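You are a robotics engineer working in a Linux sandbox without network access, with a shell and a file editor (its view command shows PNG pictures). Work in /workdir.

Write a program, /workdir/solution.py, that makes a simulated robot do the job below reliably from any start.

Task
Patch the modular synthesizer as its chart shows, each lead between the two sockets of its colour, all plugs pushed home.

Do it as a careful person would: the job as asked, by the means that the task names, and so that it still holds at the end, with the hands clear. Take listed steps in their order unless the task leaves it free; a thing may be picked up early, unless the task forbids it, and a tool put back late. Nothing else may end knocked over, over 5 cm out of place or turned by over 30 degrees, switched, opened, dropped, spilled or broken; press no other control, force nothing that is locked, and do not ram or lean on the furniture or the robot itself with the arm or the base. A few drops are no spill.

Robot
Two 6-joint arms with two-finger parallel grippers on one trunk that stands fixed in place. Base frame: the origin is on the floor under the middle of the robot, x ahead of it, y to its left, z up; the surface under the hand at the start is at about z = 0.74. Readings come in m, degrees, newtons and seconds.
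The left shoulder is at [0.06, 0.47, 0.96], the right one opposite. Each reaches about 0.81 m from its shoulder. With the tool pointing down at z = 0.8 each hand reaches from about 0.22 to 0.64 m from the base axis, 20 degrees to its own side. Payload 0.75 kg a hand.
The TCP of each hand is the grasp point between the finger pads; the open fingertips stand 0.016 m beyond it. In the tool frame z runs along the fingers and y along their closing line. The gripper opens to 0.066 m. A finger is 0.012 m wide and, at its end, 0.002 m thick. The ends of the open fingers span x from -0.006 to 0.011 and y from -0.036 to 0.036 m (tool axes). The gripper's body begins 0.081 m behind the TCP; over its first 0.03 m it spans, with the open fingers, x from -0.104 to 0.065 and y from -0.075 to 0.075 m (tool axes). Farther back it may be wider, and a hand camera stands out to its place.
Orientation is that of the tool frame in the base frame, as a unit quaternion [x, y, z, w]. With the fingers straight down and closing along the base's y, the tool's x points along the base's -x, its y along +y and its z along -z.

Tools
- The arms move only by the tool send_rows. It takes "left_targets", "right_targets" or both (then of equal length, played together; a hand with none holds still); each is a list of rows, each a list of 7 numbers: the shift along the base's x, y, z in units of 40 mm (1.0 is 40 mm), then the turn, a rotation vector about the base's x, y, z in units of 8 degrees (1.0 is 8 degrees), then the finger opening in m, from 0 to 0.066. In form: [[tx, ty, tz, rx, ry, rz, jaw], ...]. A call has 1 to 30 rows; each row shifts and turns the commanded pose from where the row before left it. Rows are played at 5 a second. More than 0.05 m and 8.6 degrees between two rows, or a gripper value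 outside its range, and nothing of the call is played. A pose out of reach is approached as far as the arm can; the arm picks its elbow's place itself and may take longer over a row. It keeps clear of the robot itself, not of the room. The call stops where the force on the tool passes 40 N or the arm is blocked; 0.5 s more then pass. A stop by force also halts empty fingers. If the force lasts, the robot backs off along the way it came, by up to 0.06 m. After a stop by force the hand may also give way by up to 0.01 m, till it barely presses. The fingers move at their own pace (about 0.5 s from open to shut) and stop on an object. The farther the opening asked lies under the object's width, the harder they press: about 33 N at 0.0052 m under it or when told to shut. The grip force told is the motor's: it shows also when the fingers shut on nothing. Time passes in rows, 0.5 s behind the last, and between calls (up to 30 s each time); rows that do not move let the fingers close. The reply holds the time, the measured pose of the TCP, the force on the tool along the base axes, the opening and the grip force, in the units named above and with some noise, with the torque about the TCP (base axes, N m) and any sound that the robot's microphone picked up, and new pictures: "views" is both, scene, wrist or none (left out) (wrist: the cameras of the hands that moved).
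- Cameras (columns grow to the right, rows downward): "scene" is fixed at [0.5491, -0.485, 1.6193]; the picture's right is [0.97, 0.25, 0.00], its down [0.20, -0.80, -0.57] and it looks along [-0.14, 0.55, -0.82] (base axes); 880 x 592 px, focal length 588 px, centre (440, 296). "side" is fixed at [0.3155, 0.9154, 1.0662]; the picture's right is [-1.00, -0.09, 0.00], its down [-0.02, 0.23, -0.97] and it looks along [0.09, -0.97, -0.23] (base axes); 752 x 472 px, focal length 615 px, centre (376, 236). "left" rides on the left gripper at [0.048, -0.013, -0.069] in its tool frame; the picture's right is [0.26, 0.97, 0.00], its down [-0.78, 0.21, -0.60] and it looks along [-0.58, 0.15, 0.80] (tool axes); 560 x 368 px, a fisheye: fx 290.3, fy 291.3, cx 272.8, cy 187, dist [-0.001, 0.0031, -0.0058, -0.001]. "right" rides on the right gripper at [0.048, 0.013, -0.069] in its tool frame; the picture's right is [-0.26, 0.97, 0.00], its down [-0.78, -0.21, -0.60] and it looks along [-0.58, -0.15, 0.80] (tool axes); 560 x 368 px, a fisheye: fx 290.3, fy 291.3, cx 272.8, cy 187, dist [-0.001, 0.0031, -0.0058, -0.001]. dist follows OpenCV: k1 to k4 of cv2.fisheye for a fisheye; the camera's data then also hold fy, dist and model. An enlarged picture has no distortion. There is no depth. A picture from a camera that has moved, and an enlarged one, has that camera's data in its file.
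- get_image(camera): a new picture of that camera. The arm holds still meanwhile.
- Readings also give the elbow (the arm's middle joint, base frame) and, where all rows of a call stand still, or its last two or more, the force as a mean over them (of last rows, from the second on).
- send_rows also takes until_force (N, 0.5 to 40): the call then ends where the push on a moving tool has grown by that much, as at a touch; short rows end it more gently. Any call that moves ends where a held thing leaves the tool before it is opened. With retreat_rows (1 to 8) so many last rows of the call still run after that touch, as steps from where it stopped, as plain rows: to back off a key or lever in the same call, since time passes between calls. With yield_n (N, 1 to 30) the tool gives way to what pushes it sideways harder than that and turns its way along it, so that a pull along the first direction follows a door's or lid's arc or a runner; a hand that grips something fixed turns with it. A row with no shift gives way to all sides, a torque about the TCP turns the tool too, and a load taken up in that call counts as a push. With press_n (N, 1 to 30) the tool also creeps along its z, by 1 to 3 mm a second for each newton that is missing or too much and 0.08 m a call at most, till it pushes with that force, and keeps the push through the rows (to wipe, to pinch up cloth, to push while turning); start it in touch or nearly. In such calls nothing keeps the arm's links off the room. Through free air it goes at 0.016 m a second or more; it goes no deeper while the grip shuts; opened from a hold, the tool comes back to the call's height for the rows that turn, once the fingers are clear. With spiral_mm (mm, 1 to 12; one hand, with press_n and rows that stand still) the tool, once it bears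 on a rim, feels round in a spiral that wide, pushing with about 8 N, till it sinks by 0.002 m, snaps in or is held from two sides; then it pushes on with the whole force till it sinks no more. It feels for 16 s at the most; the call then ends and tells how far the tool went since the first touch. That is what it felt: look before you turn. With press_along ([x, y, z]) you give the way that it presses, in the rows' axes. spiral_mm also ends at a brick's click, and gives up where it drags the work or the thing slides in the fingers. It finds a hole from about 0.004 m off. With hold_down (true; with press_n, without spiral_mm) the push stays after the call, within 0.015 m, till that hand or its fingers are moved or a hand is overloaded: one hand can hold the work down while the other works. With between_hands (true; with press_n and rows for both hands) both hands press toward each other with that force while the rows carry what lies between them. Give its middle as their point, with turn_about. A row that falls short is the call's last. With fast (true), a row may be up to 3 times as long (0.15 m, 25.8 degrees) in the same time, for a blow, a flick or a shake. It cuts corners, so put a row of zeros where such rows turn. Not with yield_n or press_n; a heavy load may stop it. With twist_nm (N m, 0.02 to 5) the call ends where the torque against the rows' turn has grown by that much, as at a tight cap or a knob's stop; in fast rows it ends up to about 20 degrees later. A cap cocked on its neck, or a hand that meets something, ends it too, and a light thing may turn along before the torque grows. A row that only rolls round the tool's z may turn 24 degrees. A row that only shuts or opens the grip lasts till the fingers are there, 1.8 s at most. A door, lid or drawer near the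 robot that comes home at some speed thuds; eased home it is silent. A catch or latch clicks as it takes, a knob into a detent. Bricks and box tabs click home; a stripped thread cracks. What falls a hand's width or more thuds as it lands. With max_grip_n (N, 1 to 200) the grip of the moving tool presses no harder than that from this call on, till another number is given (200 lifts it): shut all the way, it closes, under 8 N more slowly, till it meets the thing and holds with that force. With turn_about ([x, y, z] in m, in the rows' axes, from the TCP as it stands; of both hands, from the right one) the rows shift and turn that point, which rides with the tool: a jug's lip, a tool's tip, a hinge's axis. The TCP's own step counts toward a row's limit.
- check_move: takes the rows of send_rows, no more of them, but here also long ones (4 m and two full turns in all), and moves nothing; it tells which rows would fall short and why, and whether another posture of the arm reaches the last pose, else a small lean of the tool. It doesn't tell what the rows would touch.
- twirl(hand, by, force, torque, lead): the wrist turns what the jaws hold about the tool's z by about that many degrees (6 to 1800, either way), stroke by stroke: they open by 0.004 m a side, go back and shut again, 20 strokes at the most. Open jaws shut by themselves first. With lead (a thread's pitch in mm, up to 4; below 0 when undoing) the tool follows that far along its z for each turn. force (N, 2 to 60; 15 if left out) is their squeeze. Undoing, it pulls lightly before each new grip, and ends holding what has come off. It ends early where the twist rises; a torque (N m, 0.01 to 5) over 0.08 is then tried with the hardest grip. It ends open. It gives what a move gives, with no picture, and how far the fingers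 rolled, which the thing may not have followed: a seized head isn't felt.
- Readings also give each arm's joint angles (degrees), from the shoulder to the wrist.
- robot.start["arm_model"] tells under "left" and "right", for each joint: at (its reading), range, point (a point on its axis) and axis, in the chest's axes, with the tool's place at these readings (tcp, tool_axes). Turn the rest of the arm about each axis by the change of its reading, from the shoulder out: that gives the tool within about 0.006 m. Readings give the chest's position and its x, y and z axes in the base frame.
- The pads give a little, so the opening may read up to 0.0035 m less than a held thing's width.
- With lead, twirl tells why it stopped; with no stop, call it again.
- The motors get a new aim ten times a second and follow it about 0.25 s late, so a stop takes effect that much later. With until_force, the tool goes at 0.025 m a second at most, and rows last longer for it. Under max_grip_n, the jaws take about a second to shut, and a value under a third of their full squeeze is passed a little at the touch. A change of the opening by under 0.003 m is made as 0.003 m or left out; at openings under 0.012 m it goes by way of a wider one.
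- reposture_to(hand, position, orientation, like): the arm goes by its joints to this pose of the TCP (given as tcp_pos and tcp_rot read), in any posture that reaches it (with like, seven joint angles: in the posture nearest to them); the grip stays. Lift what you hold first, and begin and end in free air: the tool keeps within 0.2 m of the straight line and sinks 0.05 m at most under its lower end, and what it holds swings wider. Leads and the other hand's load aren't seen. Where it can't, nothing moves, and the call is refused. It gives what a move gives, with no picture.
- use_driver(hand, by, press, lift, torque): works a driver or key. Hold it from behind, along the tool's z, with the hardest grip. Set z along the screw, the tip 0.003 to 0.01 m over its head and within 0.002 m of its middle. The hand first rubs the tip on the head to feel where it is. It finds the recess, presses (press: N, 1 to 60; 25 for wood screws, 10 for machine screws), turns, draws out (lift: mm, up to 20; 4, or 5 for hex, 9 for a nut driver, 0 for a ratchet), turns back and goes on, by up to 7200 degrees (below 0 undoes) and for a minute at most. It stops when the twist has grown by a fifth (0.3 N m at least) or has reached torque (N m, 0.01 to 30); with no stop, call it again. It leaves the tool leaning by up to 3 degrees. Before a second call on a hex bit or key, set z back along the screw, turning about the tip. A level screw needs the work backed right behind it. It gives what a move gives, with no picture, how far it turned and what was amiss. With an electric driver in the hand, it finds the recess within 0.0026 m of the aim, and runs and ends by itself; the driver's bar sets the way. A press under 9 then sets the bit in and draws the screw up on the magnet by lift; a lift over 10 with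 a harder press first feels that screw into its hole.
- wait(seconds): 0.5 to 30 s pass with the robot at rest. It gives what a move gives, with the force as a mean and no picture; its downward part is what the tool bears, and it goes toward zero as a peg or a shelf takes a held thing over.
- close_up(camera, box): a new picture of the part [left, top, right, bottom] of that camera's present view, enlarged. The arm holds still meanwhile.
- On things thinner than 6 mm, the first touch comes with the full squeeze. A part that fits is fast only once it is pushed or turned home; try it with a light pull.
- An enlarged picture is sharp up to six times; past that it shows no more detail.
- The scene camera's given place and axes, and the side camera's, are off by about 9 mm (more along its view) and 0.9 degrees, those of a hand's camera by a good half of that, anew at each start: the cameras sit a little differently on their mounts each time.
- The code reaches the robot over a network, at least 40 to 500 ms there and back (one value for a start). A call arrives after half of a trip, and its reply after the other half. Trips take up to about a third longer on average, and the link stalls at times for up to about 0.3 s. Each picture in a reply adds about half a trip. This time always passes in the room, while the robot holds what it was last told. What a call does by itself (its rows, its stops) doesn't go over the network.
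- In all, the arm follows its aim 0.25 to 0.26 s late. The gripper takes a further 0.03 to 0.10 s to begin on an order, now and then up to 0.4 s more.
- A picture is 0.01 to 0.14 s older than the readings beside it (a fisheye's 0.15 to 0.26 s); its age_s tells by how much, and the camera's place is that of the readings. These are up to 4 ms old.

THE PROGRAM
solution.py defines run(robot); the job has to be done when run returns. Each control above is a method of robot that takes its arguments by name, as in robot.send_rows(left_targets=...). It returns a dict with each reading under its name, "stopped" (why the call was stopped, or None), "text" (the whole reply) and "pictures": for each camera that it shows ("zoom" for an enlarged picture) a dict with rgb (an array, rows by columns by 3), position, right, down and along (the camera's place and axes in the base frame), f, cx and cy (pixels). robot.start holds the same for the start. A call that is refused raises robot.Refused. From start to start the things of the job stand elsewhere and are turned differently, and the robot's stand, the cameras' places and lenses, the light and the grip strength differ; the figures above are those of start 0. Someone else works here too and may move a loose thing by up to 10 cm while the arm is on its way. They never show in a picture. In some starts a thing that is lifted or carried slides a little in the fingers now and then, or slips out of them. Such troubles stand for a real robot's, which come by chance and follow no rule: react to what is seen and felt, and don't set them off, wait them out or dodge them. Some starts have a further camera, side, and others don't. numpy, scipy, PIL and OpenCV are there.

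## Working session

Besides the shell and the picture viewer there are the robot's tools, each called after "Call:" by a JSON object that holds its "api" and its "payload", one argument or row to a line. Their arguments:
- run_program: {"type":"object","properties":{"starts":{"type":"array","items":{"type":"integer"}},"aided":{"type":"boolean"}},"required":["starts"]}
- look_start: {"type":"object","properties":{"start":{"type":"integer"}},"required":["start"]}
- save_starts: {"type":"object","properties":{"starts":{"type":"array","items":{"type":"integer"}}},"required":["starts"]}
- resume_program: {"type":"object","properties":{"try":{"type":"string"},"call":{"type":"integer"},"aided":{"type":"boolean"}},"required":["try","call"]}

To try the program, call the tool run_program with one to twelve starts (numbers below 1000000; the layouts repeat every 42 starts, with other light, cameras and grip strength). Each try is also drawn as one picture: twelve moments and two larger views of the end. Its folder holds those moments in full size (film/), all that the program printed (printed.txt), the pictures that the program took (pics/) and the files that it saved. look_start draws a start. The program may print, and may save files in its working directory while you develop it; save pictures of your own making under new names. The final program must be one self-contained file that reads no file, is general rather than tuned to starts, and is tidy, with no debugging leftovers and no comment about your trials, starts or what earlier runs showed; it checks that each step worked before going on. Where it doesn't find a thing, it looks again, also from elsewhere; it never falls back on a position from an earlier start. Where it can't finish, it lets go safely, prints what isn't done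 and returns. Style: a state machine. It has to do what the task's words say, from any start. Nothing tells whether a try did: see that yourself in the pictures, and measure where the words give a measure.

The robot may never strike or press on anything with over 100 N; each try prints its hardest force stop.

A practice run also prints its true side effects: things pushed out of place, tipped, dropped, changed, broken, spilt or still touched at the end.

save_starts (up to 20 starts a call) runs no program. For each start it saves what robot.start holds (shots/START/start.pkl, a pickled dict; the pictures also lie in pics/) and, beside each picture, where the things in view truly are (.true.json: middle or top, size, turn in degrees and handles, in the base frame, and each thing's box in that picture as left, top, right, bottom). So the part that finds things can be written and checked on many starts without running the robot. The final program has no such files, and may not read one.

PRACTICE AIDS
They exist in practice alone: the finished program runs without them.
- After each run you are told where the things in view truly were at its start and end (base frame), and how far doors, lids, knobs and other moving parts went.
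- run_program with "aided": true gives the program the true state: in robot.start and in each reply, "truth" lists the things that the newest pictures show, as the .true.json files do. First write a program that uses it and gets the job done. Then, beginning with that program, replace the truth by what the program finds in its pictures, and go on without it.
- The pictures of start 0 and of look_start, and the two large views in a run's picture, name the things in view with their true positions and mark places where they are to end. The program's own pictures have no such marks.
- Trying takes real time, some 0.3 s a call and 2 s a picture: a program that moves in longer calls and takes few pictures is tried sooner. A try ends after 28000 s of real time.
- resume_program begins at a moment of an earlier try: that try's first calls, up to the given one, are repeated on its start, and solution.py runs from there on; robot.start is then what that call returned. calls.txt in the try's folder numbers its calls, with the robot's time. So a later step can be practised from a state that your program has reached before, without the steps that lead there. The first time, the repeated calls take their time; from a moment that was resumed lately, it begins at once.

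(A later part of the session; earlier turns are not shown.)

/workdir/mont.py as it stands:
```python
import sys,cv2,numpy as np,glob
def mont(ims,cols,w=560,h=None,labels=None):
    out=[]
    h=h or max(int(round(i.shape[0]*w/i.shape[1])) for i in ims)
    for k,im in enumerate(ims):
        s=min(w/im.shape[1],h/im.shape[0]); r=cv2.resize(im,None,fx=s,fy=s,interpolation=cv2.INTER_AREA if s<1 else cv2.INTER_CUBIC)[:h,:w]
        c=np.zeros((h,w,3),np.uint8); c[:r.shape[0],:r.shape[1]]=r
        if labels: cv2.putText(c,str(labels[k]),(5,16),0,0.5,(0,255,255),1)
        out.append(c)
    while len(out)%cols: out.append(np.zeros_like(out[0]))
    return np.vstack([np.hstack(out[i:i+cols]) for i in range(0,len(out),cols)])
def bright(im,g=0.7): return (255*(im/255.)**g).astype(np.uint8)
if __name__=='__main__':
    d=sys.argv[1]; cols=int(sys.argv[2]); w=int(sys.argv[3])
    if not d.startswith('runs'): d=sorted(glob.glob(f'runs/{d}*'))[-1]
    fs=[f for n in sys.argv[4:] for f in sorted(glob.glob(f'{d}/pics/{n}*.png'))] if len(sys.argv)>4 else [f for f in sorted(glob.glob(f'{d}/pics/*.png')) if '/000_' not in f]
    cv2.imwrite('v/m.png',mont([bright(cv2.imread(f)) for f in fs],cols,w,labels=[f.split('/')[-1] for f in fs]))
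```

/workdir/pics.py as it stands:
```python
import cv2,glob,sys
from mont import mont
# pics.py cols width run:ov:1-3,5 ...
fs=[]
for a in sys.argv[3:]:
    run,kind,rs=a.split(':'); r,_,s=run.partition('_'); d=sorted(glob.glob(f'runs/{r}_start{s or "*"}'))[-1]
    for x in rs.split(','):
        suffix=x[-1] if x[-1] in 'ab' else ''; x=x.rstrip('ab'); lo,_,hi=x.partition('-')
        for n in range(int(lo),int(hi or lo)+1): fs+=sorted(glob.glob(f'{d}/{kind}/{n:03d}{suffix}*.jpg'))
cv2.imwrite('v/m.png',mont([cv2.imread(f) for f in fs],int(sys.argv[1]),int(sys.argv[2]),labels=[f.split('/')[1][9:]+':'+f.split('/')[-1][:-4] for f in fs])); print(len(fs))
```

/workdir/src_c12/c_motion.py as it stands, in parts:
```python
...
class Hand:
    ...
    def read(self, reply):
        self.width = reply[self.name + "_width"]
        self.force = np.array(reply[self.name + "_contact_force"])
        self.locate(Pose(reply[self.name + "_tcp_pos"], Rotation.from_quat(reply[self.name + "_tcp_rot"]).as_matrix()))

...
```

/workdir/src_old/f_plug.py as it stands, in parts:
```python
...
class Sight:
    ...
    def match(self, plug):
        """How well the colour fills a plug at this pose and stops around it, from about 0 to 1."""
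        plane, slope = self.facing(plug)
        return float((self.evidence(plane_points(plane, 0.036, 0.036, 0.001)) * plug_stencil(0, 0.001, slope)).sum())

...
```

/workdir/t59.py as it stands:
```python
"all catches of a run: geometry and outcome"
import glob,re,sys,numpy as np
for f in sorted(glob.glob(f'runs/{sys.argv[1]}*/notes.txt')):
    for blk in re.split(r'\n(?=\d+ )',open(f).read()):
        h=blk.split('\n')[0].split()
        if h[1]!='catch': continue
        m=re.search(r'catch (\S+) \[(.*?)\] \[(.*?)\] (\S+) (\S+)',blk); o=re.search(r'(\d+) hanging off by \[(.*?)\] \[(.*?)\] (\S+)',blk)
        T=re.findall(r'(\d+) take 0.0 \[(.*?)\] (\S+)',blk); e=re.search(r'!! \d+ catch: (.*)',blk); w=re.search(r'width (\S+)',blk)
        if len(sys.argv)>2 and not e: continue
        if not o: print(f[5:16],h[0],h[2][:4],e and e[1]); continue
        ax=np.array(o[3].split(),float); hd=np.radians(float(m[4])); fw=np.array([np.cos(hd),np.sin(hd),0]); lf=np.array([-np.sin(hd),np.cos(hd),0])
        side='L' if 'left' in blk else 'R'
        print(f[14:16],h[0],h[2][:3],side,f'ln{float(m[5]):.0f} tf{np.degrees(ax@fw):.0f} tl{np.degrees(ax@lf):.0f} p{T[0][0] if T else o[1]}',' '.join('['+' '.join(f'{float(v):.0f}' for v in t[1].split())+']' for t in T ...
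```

View /workdir/v/m.png

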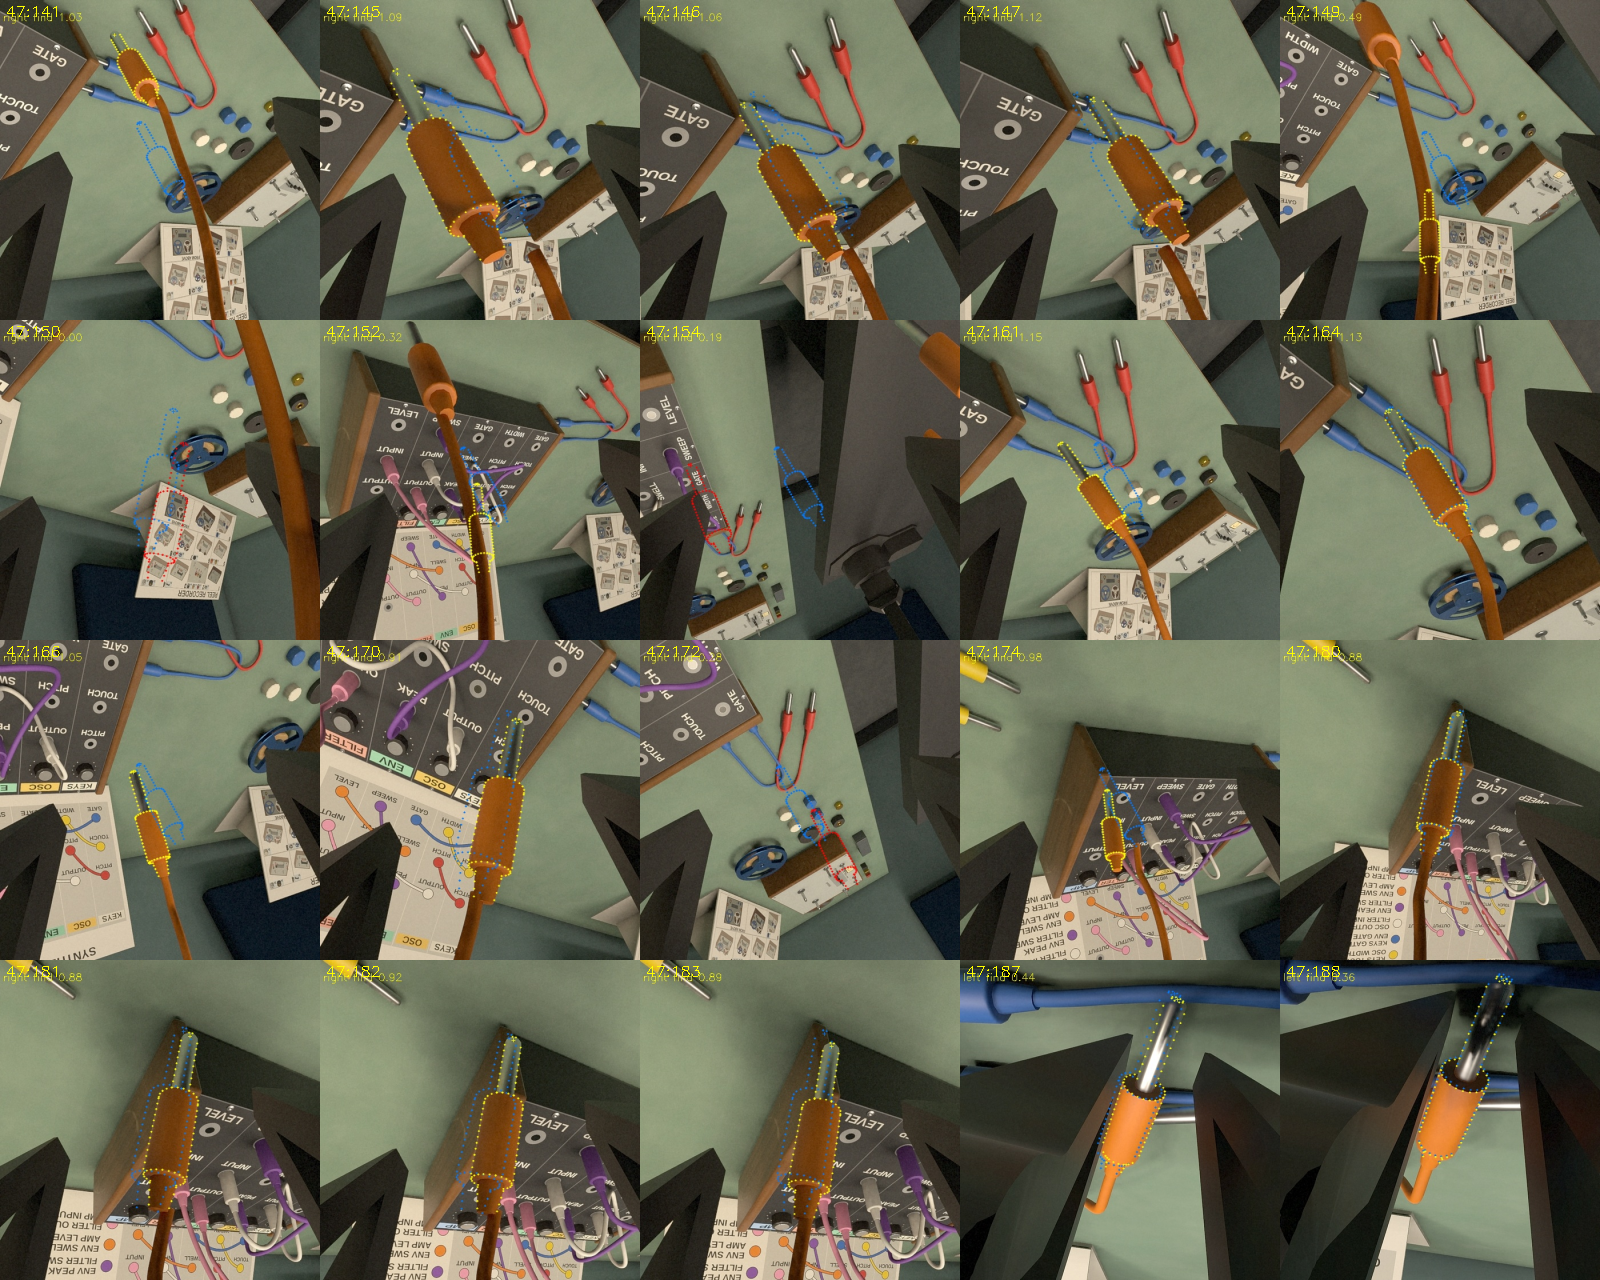

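```bash
cd /workdir && python3 pics.py 3 540 038_47:pk:148,151,153,165,171,173
```

```text
12
```

View /workdir/v/m.png

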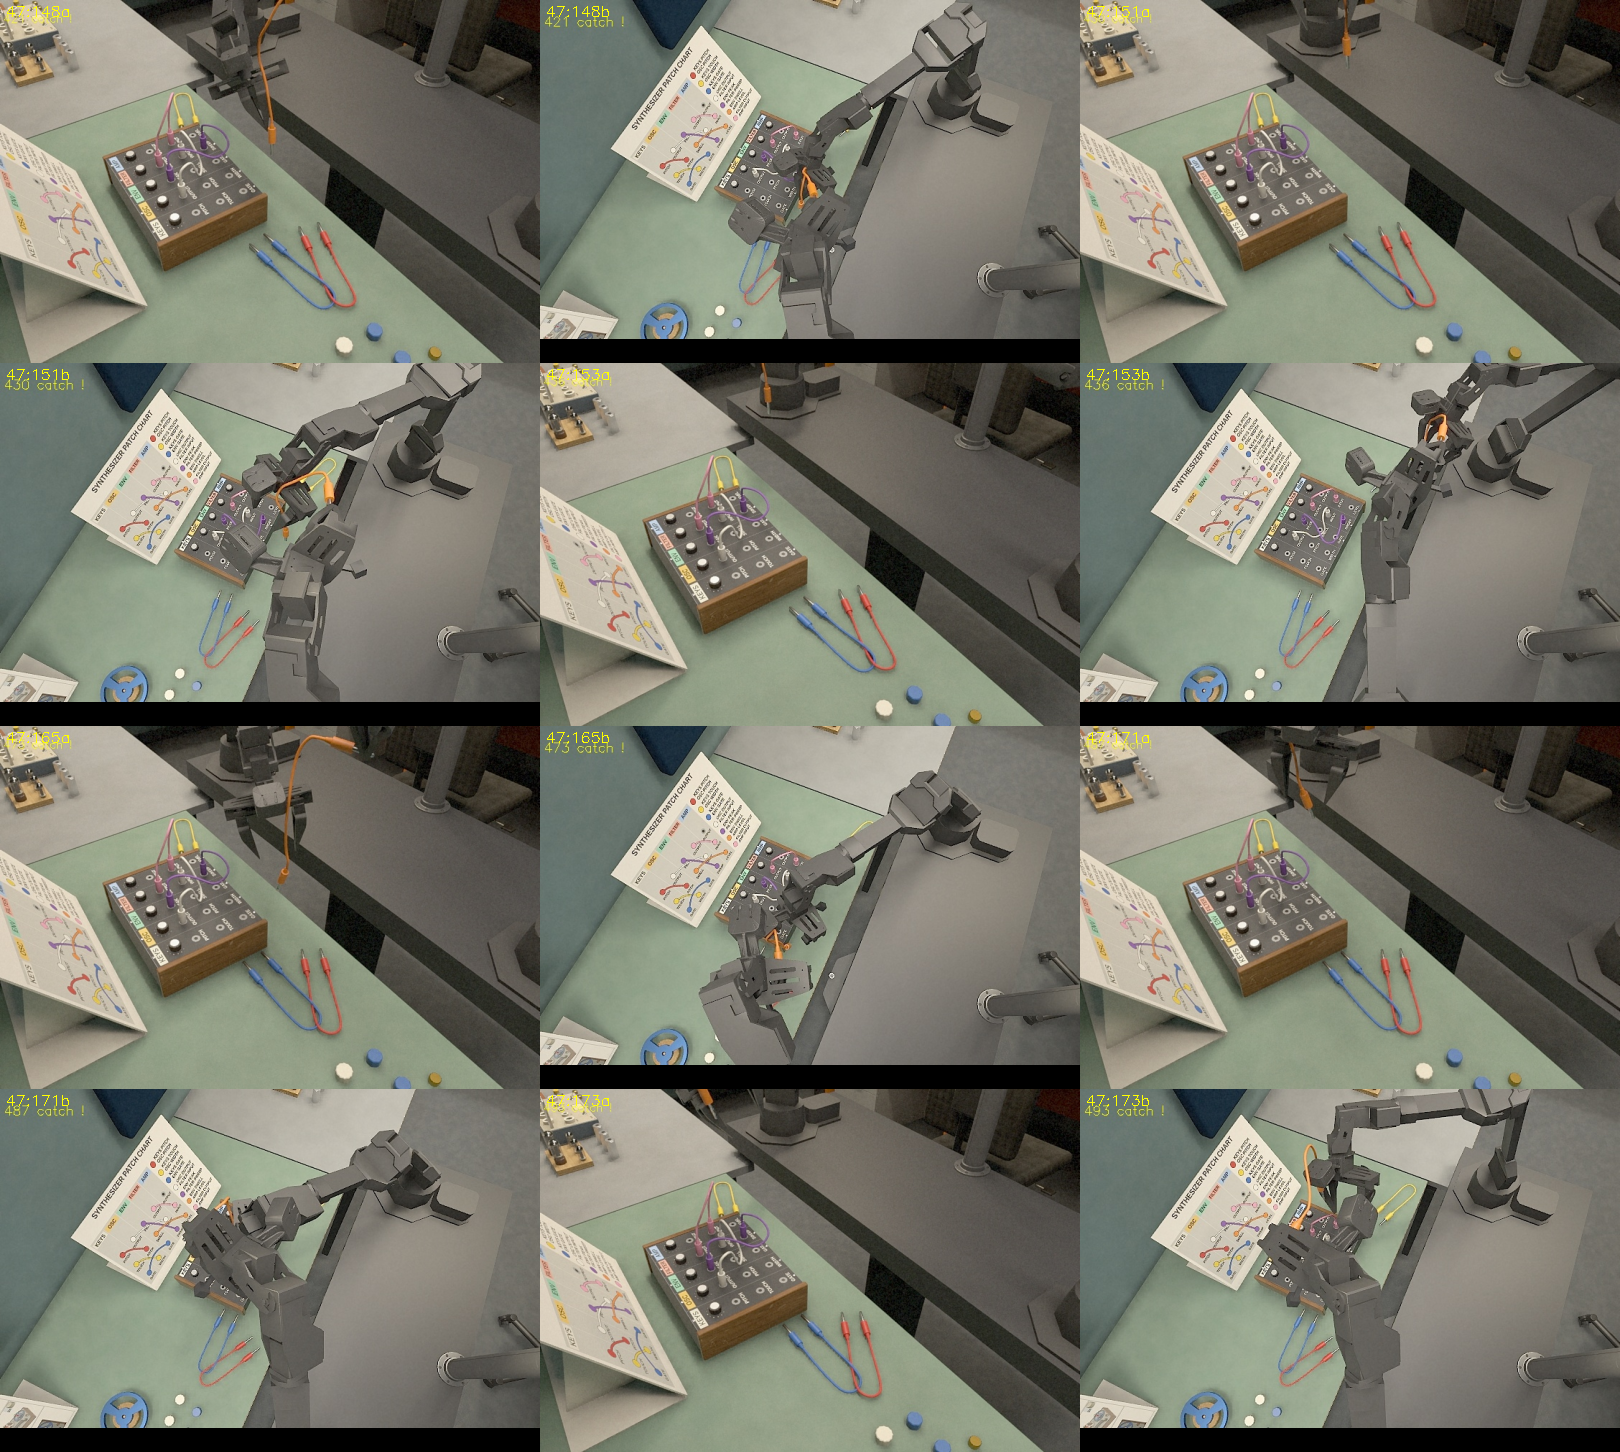

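```bash
cd /workdir && for d in runs/038_start*; do echo "== $d $(tail -2 $d/printed.txt | tr '\n' ' ')"; grep '^!!' $d/notes.txt | cut -c1-110; done 2>/dev/null | grep -v "start45" | head -70; python3 t59.py 038 | tail -5; grep -h "rises" runs/038_start*/notes.txt | cut -c1-220
```

```text
== runs/038_start16 All leads are patched. seated 14 setbacks 0 
== runs/038_start22 All leads are patched. seated 14 setbacks 3 
!! 338 find_hole: stopped in row 4 (right hand): the force on the tool passed its limit at 40 N
!! 773 find_hole: the pin does not find the hole
!! 781 insert: the left hand cannot reach its aim
== runs/038_start23 All leads are patched. seated 14 setbacks 1 
!! 750 push_home: the plug has not snapped home
== runs/038_start26 All leads are patched. seated 14 setbacks 1 
!! 155 hand_back: the plug in the right hand cannot be seen
== runs/038_start27 All leads are patched. seated 14 setbacks 7 
!! 429 push_home: the plug has not snapped home
!! 454 push_home: the plug has not snapped home
!! 477 push_home: the plug has not snapped home
!! 501 push_home: the plug has not snapped home
!! 569 push_home: the plug has not snapped home
!! 591 push_home: the plug has not snapped home
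!! 614 push_home: the plug has not snapped home
== runs/038_start29 All leads are patched. seated 14 setbacks 1 
!! 422 catch: the right hand does not get at the barrel
== runs/038_start43 All leads are patched. seated 14 setbacks 1 
!! 799 push_home: the plug has not snapped home
!! 82 insert: stopped in row 4 (left hand): the force on the tool passed its limit at 53 N
!! 114 find_hole: the left hand cannot reach its aim
!! 741 hand_back: the right hand missed the pin
!! 758 catch: the plug slipped out of the right hand
!! 790 pick: the left hand missed the barrel
!! 841 pick: the left hand does not get at the barrel
!! 893 pick: the blue lead is nowhere to be seen
!! 908 pick: the left hand missed the barrel
!! 932 pick: the left hand missed the barrel
!! 984 pick: the left hand missed the barrel
!! 1003 pick: stopped in row 3 (left hand): the force on the tool passed its limit at 40 N
!! 1080 pick: the left hand does not get at the barrel
== runs/038_start46 All leads are patched. seated 14 setbacks 0 
== runs/038_start47 All leads are patched. seated 14 setbacks 9 
!! 130 hand_over: the right hand does not get at the barrel
!! 421 catch: the right hand missed the barrel
!! 430 catch: the hanging plug is out of sight
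!! 436 catch: the hanging plug cannot be seen
!! 441 catch: the hanging plug cannot be seen
!! 473 catch: the right hand cannot reach its aim
!! 487 catch: the right hand cannot reach its aim
!! 493 catch: the hanging plug cannot be seen
!! 517 catch: the right hand does not get at the barrel
== runs/038_start48 All leads are patched. seated 14 setbacks 1 
!! 432 find_hole: another cord lies under the plug
== runs/038_start63 All leads are patched. seated 14 setbacks 1 
!! 52 pick: stopped in row 3 (right hand): the force on the tool passed its limit at 40 N
63 302 ora R ln30 tf-3 tl-0 p113 [5 -5 -0] [4 -7 -3] [2 -2 -3] 12.6 
63 410 yel L ln30 tf-3 tl-5 p150 [1 -0 3] [-0 0 -0] 12.6 
63 514 blu L ln30 tf0 tl-5 p186 [2 0 3] [2 -0 2] [-0 0 -0] 12.2 
63 608 pur R ln30 tf-5 tl-2 p218 [-0 2 1] 12.2 
63 703 pin R ln30 tf-5 tl-2 p251 [-0 3 0] [0 0 0] 12.6 
   314 rises (3, 0)-0.1/-0.2 (4, 1)-0.1/-0.0 (2, 0) (3, 2)0.0/0.0 (3, 1)0.2/0.3 (1, 0)-0.4/-0.5 (2, 1)0.5/-0.4 (4, 2)-0.1/0.7 (0, 0)0.1/-0.3 (1, 1)-0.3/0.3 (1, 2)1.1/0.2 (0, 1)-0.8/0.0 (2, 2)0.3/0.0 (0, 2)0.0
   139 rises (2, 0)0.2/0.6 (3, 2)-1.6/4.5 (1, 0)0.7/2.0 (3, 1)-0.8/-1.5 (3, 0)0.0/0.0 (4, 1)-4.6
   330 rises (2, 0) (3, 2)-0.6 (1, 0)-0.6 (3, 1)0.0/-2.6 (3, 0)-1.3 (4, 1)-0.2/0.0 (2, 1)0.8/-1.4 (4, 2)1.7 (1, 1)0.7/0.0 (0, 0)1.5/-0.5 (1, 2)-0.7/0.5 (0, 1)1.3/0.5 (2, 2)-0.2/0.4 (0, 2)1.4
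   287 rises (3, 1)-0.3/-0.2 (1, 0)-0.2 (2, 0)0.1 (3, 2)-0.0/0.1 (3, 0)-0.2 (4, 1)0.0/0.2 (2, 1)0.4/0.1 (4, 2)0.3 (0, 0)-0.0/-0.0 (1, 1)0.3/0.1 (1, 2)1.8/-0.8 (0, 1)-0.1/0.0 (2, 2)-0.1/-0.4 (0, 2)0.2
   305 rises (2, 0)0.0/0.1 (3, 2)0.1/0.5 (1, 0) (3, 1)-0.1/-0.0 (3, 0)0.0/-0.3 (4, 1)0.1/-0.7 (4, 2)0.1/1.5 (2, 1)-0.4/-0.5 (1, 1)0.2/0.0 (0, 0)-0.5/0.2 (0, 1)-0.3/-0.1 (1, 2)-0.2/0.1 (2, 2)0.1/0.0 (0, 2)-0.1
   178 rises (3, 1)0.0/-0.4 (1, 0)1.1 (2, 0)0.5/0.0 (3, 2)-0.5/0.9 (3, 0)0.0/0.0 (4, 1)-0.4/-0.0 (4, 2)-0.9 (2, 1)3.0/3.5
   209 rises (3, 1)0.4/0.0 (1, 0)1.0/-0.1 (2, 0)0.8/-0.2 (3, 2)-0.1/1.1 (3, 0)0.0/-0.1 (4, 1)-0.1/0.1 (4, 2)-0.5 (2, 1)-0.4/0.0
   348 rises (3, 1)0.1 (1, 0)0.0/-0.0 (2, 0)0.0/-0.1 (3, 2)-0.2/0.7 (3, 0)0.0 (4, 1)-0.2/0.0 (4, 2)-0.7 (2, 1)-0.3/-0.2 (0, 0)0.8/0.0 (1, 1)0.9/0.5 (1, 2)0.0/-0.1 (0, 1)0.2/-0.1 (2, 2)-0.4/0.1 (0, 2)-0.7
   324 rises (2, 0) (3, 2)-0.3/0.7 (1, 0)0.3/-0.5 (3, 1)0.0 (3, 0)0.3/-0.5 (4, 1)0.0/-0.5 (2, 1)0.3/-0.7 (4, 2)-0.4/-0.5 (1, 1)-0.6/0.0 (0, 0)0.1 (1, 2)0.5/0.1 (0, 1)0.0/-0.3 (2, 2)-0.1/0.2 (0, 2)0.2
   314 rises (3, 2)-0.1/1.1 (2, 0)-0.3 (1, 0)0.0/-0.0 (3, 1)0.0/0.0 (3, 0)0.0/-0.4 (4, 1)-0.2/0.0 (4, 2)-0.5/2.0 (2, 1)0.0/-0.1 (1, 1)0.4/0.4 (0, 0)0.6/-0.2 (0, 1)0.5/-0.4 (1, 2)-0.1/-0.0 (2, 2)0.1/0.5 (0, 2)0.1
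    71 rises (3, 1)1.0/0.5 (1, 0)0.0/0.0
   376 rises (3, 1)0.0 (1, 0)-0.7 (2, 0)-0.2 (3, 2)0.2/0.6 (3, 0)0.0/-0.3 (4, 1)0.3/0.7 (2, 1)-0.2/-0.0 (4, 2)0.1/1.2 (1, 1)0.3/0.2 (0, 0)-0.8/0.2 (1, 2)0.0/-0.3 (0, 1)-1.2/-0.0
   291 rises (3, 0)-0.3/-0.1 (4, 1)-0.4/0.2 (2, 0)0.0/0.5 (3, 2)0.3/0.1 (3, 1)-0.1/0.2 (1, 0)-0.0/0.0 (4, 2)-0.4 (2, 1)0.0/-0.3 (0, 0)0.0/0.1 (1, 1)0.0/0.0 (1, 2)0.4/-0.7 (0, 1)0.1/-0.1 (2, 2)0.1/0.0 (0, 2)0.8/-1.0
   354 rises (1, 0)0.0/-0.3 (3, 1)0.1/0.0 (2, 0) (3, 2)0.4/0.6 (3, 0)0.4/-0.2 (4, 1)-0.0/0.3 (2, 1)0.0/-0.2 (4, 2)-0.3 (0, 0)-0.1/-0.9 (1, 1)0.0/-0.3 (1, 2)0.3/0.0 (0, 1)-1.1 (2, 2)-0.4/0.8 (0, 2)0.2
   291 rises (3, 1)-0.1/-0.6 (1, 0)0.0/-0.1 (2, 0)0.1 (3, 2)0.0/0.8 (3, 0)0.2/-0.5 (4, 1)-0.2/-0.8 (4, 2)-0.3 (2, 1)0.0/0.0 (1, 1)0.5/0.2 (0, 0)0.2 (1, 2)1.0/-0.1 (0, 1)-0.2/-0.1 (2, 2)-0.0/0.4 (0, 2)0.3
    57 rises (1, 1)1.1/0.0 (0, 0)0.0/0.0
   301 rises (1, 1)0.0/0.3 (0, 0)-0.5/0.3 (1, 0)-0.1 (3, 1)-0.3/0.3 (2, 1)-0.3/0.0 (4, 2)-0.2 (1, 2)0.6/0.0 (0, 1)0.1/-0.2 (2, 2)0.0/-0.1 (0, 2)-0.2 (2, 0) (3, 2)0.3/0.2 (3, 0)0.0/-0.6 (4, 1)0.3/-0.6
```

```bash
cd /workdir && awk '$1>=405 && $1<=660 && /^[0-9]/{p=1} $1>660 && /^[0-9]/{p=0} p' runs/038_start27/notes.txt | grep -v " height \| held " | cut -c1-150
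```

```text
406 insert orange t=795 real=1537
   137 insert (2, 1) 0.0 heading -42.3 [-254 217 138] aside [-17.0 17.0 0.0]
411 find_hole orange t=812 real=1567
   139 tip [3.1 2.4 14.5] rings 0.8 panel [-0.6 -2.4 1.9]
   140 tip [-1.1 0.8 8.6] rings 0.8 panel [-0.6 -1.8 3.2]
   141 tip [-0.5 0.5 -2.7] rings 0.7 panel [-0.8 -1.8 3.0]
   142 tip [-0.2 0.1 -7.5] rings 0.8 panel [-0.6 -1.7 2.9]
   143 tip [-0.2 0.1 -14.6] rings 0.8 panel [-0.6 -1.6 3.2]
   144 cord at pin 0.08
422 push_home orange t=820 real=1594
   144 push 17 [-0.1 -1.4 3.4] 0
   144 push 20 [0.2 -1.2 1.8] 0
   144 push 23 [0.08 -1.04 -0.47] 0
   144 push 26 [-0.1 -0.6 -5.0] 0
!! 429 push_home: the plug has not snapped home
431 recover orange t=840 real=1643
435 regrip orange t=846 real=1646
   146 standing [-0.9 0.3 4.5] 0.65
   146 comb [-0.1 -2.3 1.2] [-3.2 -6.0 6.3]
   146 comb [-18.5 13.4 -1.6] [7.2 24.4 -3.0]
   147 take 0.0 [-3.9 -0.5 1.4] 0.53
   148 take 0.0 [-2.9 -0.2 0.5] 0.54
   149 take 0.0 [-2.1 0.9 -1.7] 0.57
   149 width 12.5
449 push_home orange t=862 real=1683
   149 push 17 [0.4 -0.4 -3.5] 0
   149 push 20 [0.8 -0.1 -6.1] 0
!! 454 push_home: the plug has not snapped home
456 recover orange t=872 real=1707
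460 regrip orange t=877 real=1715
   151 standing [-0.4 0.1 3.0] 0.59
   151 comb [-7.0 7.2 4.8] [-0.8 8.1 12.1]
   151 comb [14.7 -14.5 -2.7] [-6.2 -15.6 5.2]
   152 take 0.0 [1.3 -0.1 2.7] 0.66
   153 take 0.0 [-0.7 0.9 -1.3] 0.55
   153 width 12.5
471 push_home orange t=891 real=1753
   153 push 17 [-0.1 -0.2 2.1] 0
   153 push 20 [-0.0 0.0 -1.9] 0
   153 push 23 [0.1 0.3 -4.8] 0
!! 477 push_home: the plug has not snapped home
479 recover orange t=906 real=1790
483 regrip orange t=912 real=1797
   155 standing [-0.8 0.5 3.9] 0.59
   155 comb [1.9 -2.3 1.1] [2.3 7.4 7.7]
   155 comb [-16.2 12.7 -1.3] [6.1 22.2 -2.3]
   156 take 0.0 [-2.3 -0.7 -1.5] 0.63
   157 take 0.0 [-0.71 0.46 -0.79] 0.62
   157 width 12.5
494 push_home orange t=924 real=1827
   157 push 17 [-0.0 0.1 2.8] 0
   157 push 20 [0.13 0.11 1.10] 0
   157 push 23 [0.0 0.1 -2.7] 0
   157 push 26 [0.1 -0.1 -5.9] 0
!! 501 push_home: the plug has not snapped home
503 recover orange t=944 real=1884
507 regrip orange t=949 real=1921
   159 standing [-0.3 0.2 3.2] 0.63
   159 comb [-8.5 4.7 5.1] [-3.7 1.5 14.3]
   159 comb [14.8 -11.8 -2.6] [-5.6 -15.1 6.9]
   160 take 0.0 [2.4 -1.2 3.8] 0.65
   161 take 0.0 [1.4 -0.7 1.2] 0.66
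   161 width 12.5
518 push_home orange t=964 real=1970
   161 push 17 [1.2 -1.5 3.9] 0
   161 push 20 [1.3 -1.0 1.4] 0
   161 push 23 [1.2 -0.9 -1.8] 0
   161 push 26 [1.3 -0.8 -2.2] 0
   161 push 28 [1.6 -0.8 -1.6] 0
   161 push 30 [1.7 -0.7 -1.8] 0
533 check_plugs orange t=993 real=2028
   178 rises (3, 1)0.0/-0.4 (1, 0)1.1 (2, 0)0.5/0.0 (3, 2)-0.5/0.9 (3, 0)0.0/0.0 (4, 1)-0.4/-0.0 (4, 2)-0.9 (2, 1)3.0/3.5
553 press_again orange t=0 real=2063
   179 press (2, 1) left -49.8 [-1.4 0.8 3.5] 0.84
557 regrip orange t=1026 real=2071
   180 standing [-0.0 -0.1 3.1] 0.91
   181 take 0.0 [-1.19 0.39 -1.08] 0.81
   181 width 12.5
561 push_home orange t=1030 real=2080
   181 push 17 [-0.1 -1.0 2.8] 0
   181 push 20 [-0.2 -0.7 2.4] 0
   181 push 23 [-0.32 -0.64 0.83] 0
   181 push 26 [-1.1 0.3 -3.5] 0
   181 push 28 [-1.2 0.7 -7.1] 0
!! 569 push_home: the plug has not snapped home
571 recover orange t=1055 real=2137
573 regrip orange t=1058 real=2139
   183 standing [-0.0 0.4 3.6] 0.90
   183 comb [1.8 0.7 2.5] [-6.9 9.1 2.3]
   183 comb [-3.9 0.8 -1.1] [-12.8 17.6 2.2]
   184 take 0.0 [-3.8 1.3 -2.5] 0.82
   185 take 0.0 [1.5 0.6 0.7] 0.78
   185 width 12.5
584 push_home orange t=1072 real=2172
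   185 push 17 [-0.6 -0.3 1.7] 0
   185 push 20 [-0.72 -0.30 1.15] 0
   185 push 23 [-0.88 -0.21 -0.78] 0
   185 push 26 [-0.9 -0.2 -4.6] 0
!! 591 push_home: the plug has not snapped home
593 recover orange t=1092 real=2219
595 regrip orange t=1095 real=2223
   187 standing [-0.1 0.5 3.6] 0.92
   187 comb [-1.6 -3.7 5.1] [-10.1 11.1 5.7]
   187 comb [2.5 3.6 -5.3] [9.4 -15.2 -4.4]
   188 take 0.0 [-1.5 3.4 0.4] 0.76
   189 take 0.0 [0.5 1.1 1.7] 0.84
   189 width 12.5
606 push_home orange t=1109 real=2254
   189 push 17 [-0.8 -0.1 3.5] 0
   189 push 20 [-0.8 -0.1 3.0] 0
   189 push 23 [-1.1 0.0 1.5] 0
   189 push 26 [-1.12 0.46 -0.68] 0
   189 push 28 [-1.7 0.8 -5.2] 0
!! 614 push_home: the plug has not snapped home
616 recover orange t=1134 real=2309
618 regrip orange t=1137 real=2310
   191 standing [0.0 0.5 3.3] 0.94
   191 comb [0.45 0.95 0.79] [-7.4 11.6 3.4]
   191 comb [-3.7 0.5 -0.5] [-11.1 15.2 0.9]
   192 take 0.0 [-0.28 -0.38 0.38] 0.82
   192 width 12.8
627 push_home orange t=1149 real=2340
   192 push 17 [-0.84 0.13 0.53] 1
637 check_plugs orange t=1163 real=2365
   209 rises (3, 1)0.4/0.0 (1, 0)1.0/-0.1 (2, 0)0.8/-0.2 (3, 2)-0.1/1.1 (3, 0)0.0/-0.1 (4, 1)-0.1/0.1 (4, 2)-0.5 (2, 1)-0.4/0.0
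656 pick red t=0 real=2394
   210 lying [189 199 746 -96.7 83.6] [229 193 747 -96.1 82.5]
   210 pick left barrel 0.0 inserter left ((0, 0), (1, 1))
   211 take 55.0 [0.8 3.3 -53.4] 1.24
   212 take 20.0 [-0.9 -0.1 -19.6] 1.17
   213 take 0.0 [1.5 -0.7 0.4] 1.08
   213 width 12.5
```

```bash
cd /workdir && python3 pics.py 5 320 038_27:ov:138-144,146,147,151,155,159,179,180,183,187,191,192
```

```text
18
```

View /workdir/v/m.png

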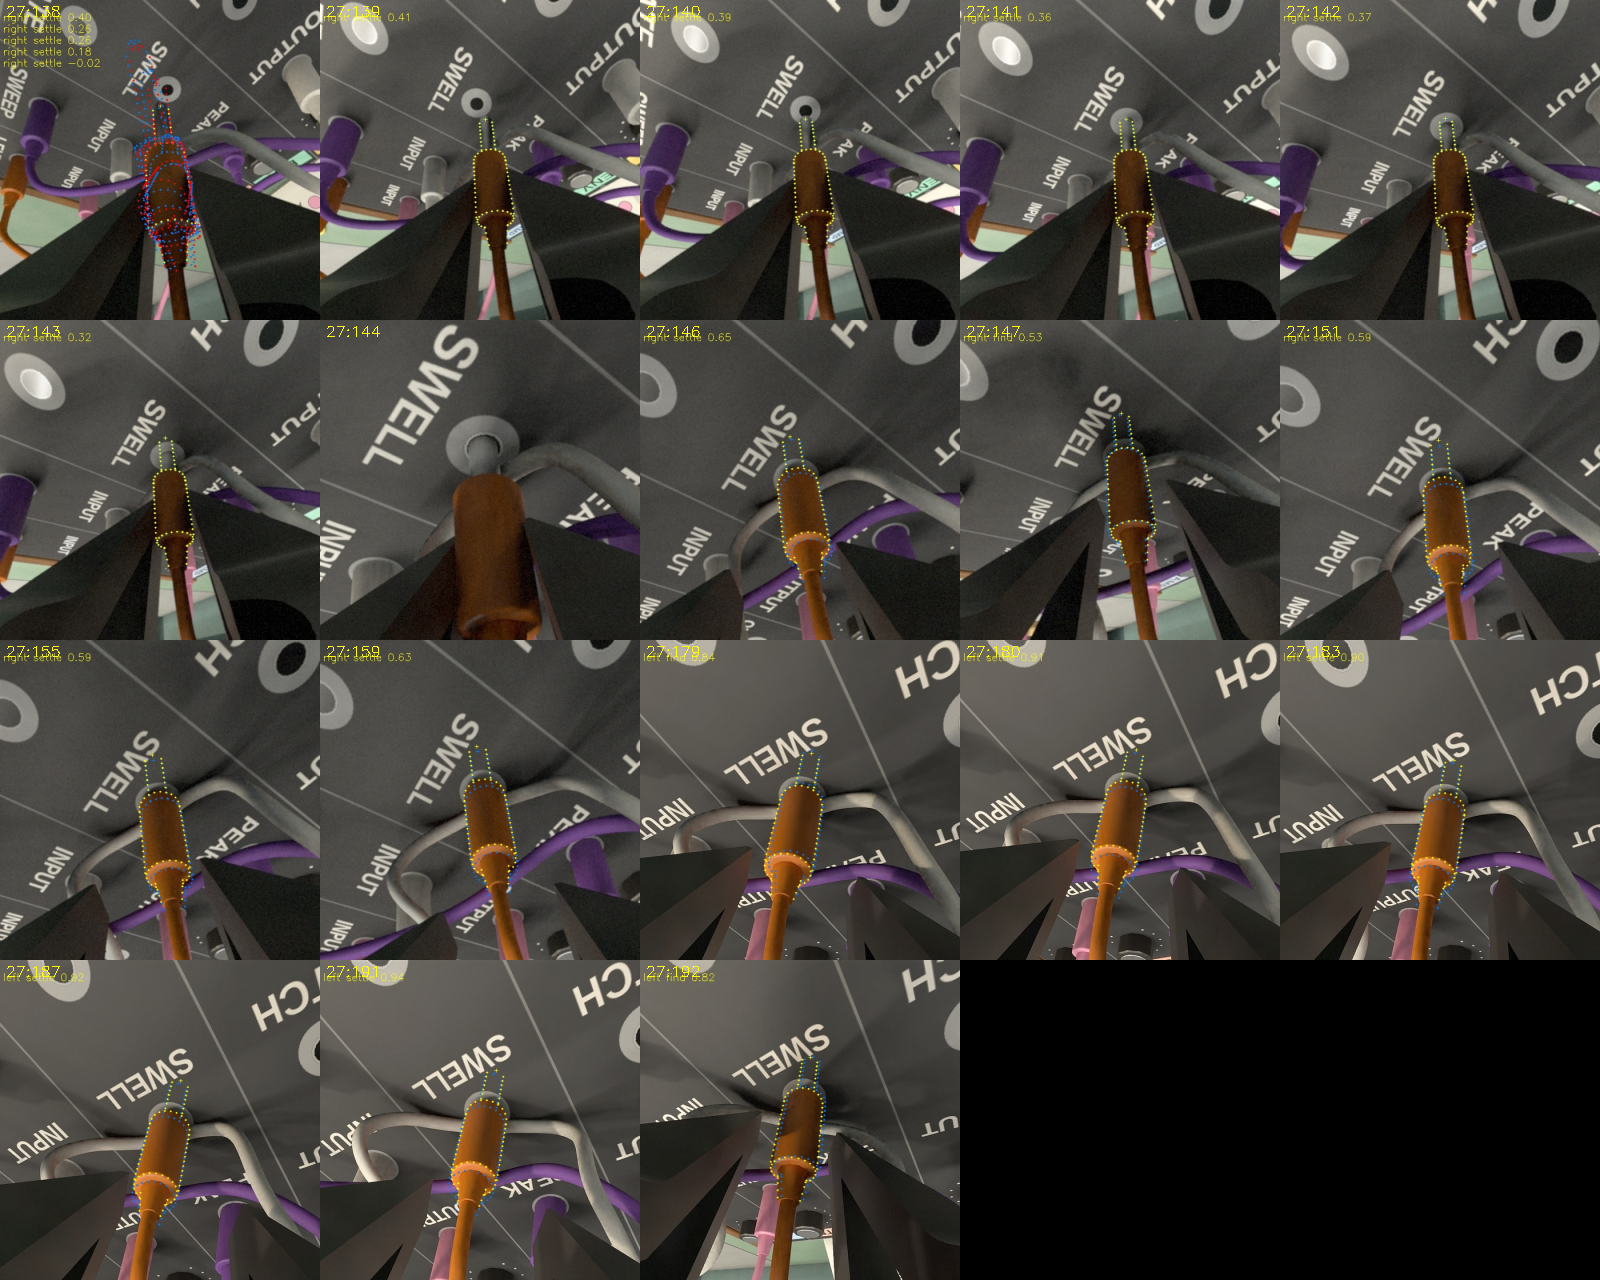

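```bash
cd /workdir && cat > t63.py <<'E'
import glob,re,numpy as np,sys
rows=[]
for f in sorted(glob.glob('runs/03[3-9]_start*/notes.txt')+glob.glob('runs/04*_start*/notes.txt')):
    L=open(f).read().split('\n'); i=0
    while i<len(L):
        m=re.match(r'(\d+) pick (\w+)',L[i])
        if m:
            k=i+1; ms=[]; ly=None; bad=''
            while k<len(L) and (L[k].startswith(' ') or L[k].startswith('!!')):
                t=L[k].split()
                if L[k].startswith('!!'): bad=L[k][L[k].index(':')+2:][:30]
                elif t[1]=='take': ms.append(float(t[-1]))
                elif t[1]=='lying' and len(t)>2: ly=[float(x.strip(']')) for x in t[2:] if x.endswith(']')]
                elif t[1]=='pick': part=t[3]
                k+=1
            if ms: rows.append((f[5:16],m[2],part,ly,ms,bad))
        i+=1
good=[r for r in rows if not r[5]]
print(len(rows),len(good))
for r in sorted(good,key=lambda r:max(r[4][:2]))[:14]: print(r)
print('bad')
for r in rows:
    if r[5]: print(r)
E
python3 t63.py; python3 - <<'E'
import glob,re,numpy as np
C=[];P=[]
for f in sorted(glob.glob('/workdir/runs/038_start*/notes.txt')):
    st=''
    for l in open(f):
        t=l.replace('[',' ').replace(']',' ').split()
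        if l[0].isdigit(): st=t[1]
        if l[0]==' ' and t[1]=='catch': C.append([float(x) for x in t[3:9]])
        if l[0]==' ' and t[1]=='pass' and st=='hand_back': P.append([float(x) for x in t[3:6]])
print(np.percentile(C,[0,10,25,50,75,100],axis=0).round()); print(np.percentile(P,[0,10,25,50,75,100],axis=0).round())
E
```

```text
179 167
('033_start28', 'yellow', 'pin', [74.8, 74.2], [0.47, 0.27, 0.19, 0.19, 0.19], '')
('038_start63', 'purple', 'pin', [47.1, 45.7], [0.49, 0.35, 0.33], '')
('033_start27', 'red', 'pin', [74.4, 65.0], [0.5, 0.42, 0.36], '')
('038_start29', 'yellow', 'pin', [80.8, 77.2], [0.51, 0.41, 0.31], '')
('033_start29', 'yellow', 'pin', [79.4, 78.4], [0.55, 0.43, 0.3], '')
('038_start48', 'yellow', 'pin', [77.8, 75.1], [0.56, 0.27, 0.37], '')
('033_start16', 'white', 'pin', [63.3, 53.3], [0.57, 0.39, 0.43], '')
('033_start21', 'pink', 'pin', [78.2, 74.2], [0.6, 0.57, 0.44], '')
('038_start47', 'yellow', 'pin', [73.4, 73.1], [0.63, 0.33, 0.28, 0.27, 0.29], '')
('038_start47', 'orange', 'pin', [84.2, 71.9], [0.54, 0.64, 0.56], '')
('038_start26', 'pink', 'pin', [72.9, 67.0], [0.66, 0.57, 0.5], '')
('033_start24', 'pink', 'pin', [82.3, 74.3], [0.65, 0.67, 0.52], '')
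('033_start50', 'purple', 'pin', [53.7], [0.69, 0.67, 0.61, 0.58], '')
('033_start25', 'yellow', 'pin', [79.9, 77.3], [0.72, 0.52, 0.38], '')
bad
('033_start22', 'yellow', 'barrel', [72.7, 64.7], [1.03, 0.99, 0.95, 0.95], 'stopped in row 3 (right hand):')
('033_start29', 'purple', 'barrel', [51.1, 48.4], [1.01, 0.94, 0.75, 0.62, 0.72], 'the left hand does not get at ')
('033_start50', 'red', 'barrel', [80.2, 73.0], [0.87, 0.65, 0.42], 'stopped in row 3 (left hand): ')
('033_start50', 'orange', 'barrel', [77.4], [1.17, 1.18], 'the right hand cannot reach it')
('038_start45', 'blue', 'barrel', [47.7], [0.41, 0.34, 0.25], 'the left hand missed the barre')
('038_start45', 'blue', 'barrel', [53.5], [0.34, 0.37, 0.41, 0.41, 0.41], 'the left hand does not get at ')
('038_start45', 'blue', 'barrel', [56.1, 51.8], [0.41, 0.32, 0.2, 0.17], 'the left hand missed the barre')
('038_start45', 'blue', 'barrel', [52.3, 45.8], [0.42, 0.28, 0.17, 0.18, 0.17], 'the left hand missed the barre')
('038_start45', 'blue', 'barrel', [51.7], [0.42, 0.33, 0.22, 0.15, 0.18], 'the left hand missed the barre')
('038_start45', 'blue', 'barrel', [52.8, 50.7], [0.42, 0.35, 0.35, 0.37], 'stopped in row 3 (left hand): ')
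('038_start45', 'blue', 'barrel', [52.0], [0.33, 0.25, 0.18, 0.2, 0.16], 'the left hand does not get at ')
('038_start63', 'white', 'pin', [70.7, 61.9], [0.99, 1.04], 'stopped in row 3 (right hand):')
[[ 210. -207. 1130.  300. -234.  841.]
 [ 228.  -96. 1196.  303.  -88.  892.]
 [ 247.  -38. 1230.  310.  -15.  913.]
 [ 288.   15. 1263.  331.   26.  948.]
 [ 364.   86. 1317.  359.   77.  992.]
 [ 491.  190. 1361.  521.  198. 1074.]]
[[ 248. -181. 1126.]
 [ 264.  -65. 1152.]
 [ 281.    7. 1182.]
 [ 324.   44. 1220.]
 [ 366.   98. 1257.]
 [ 449.  173. 1300.]]
```

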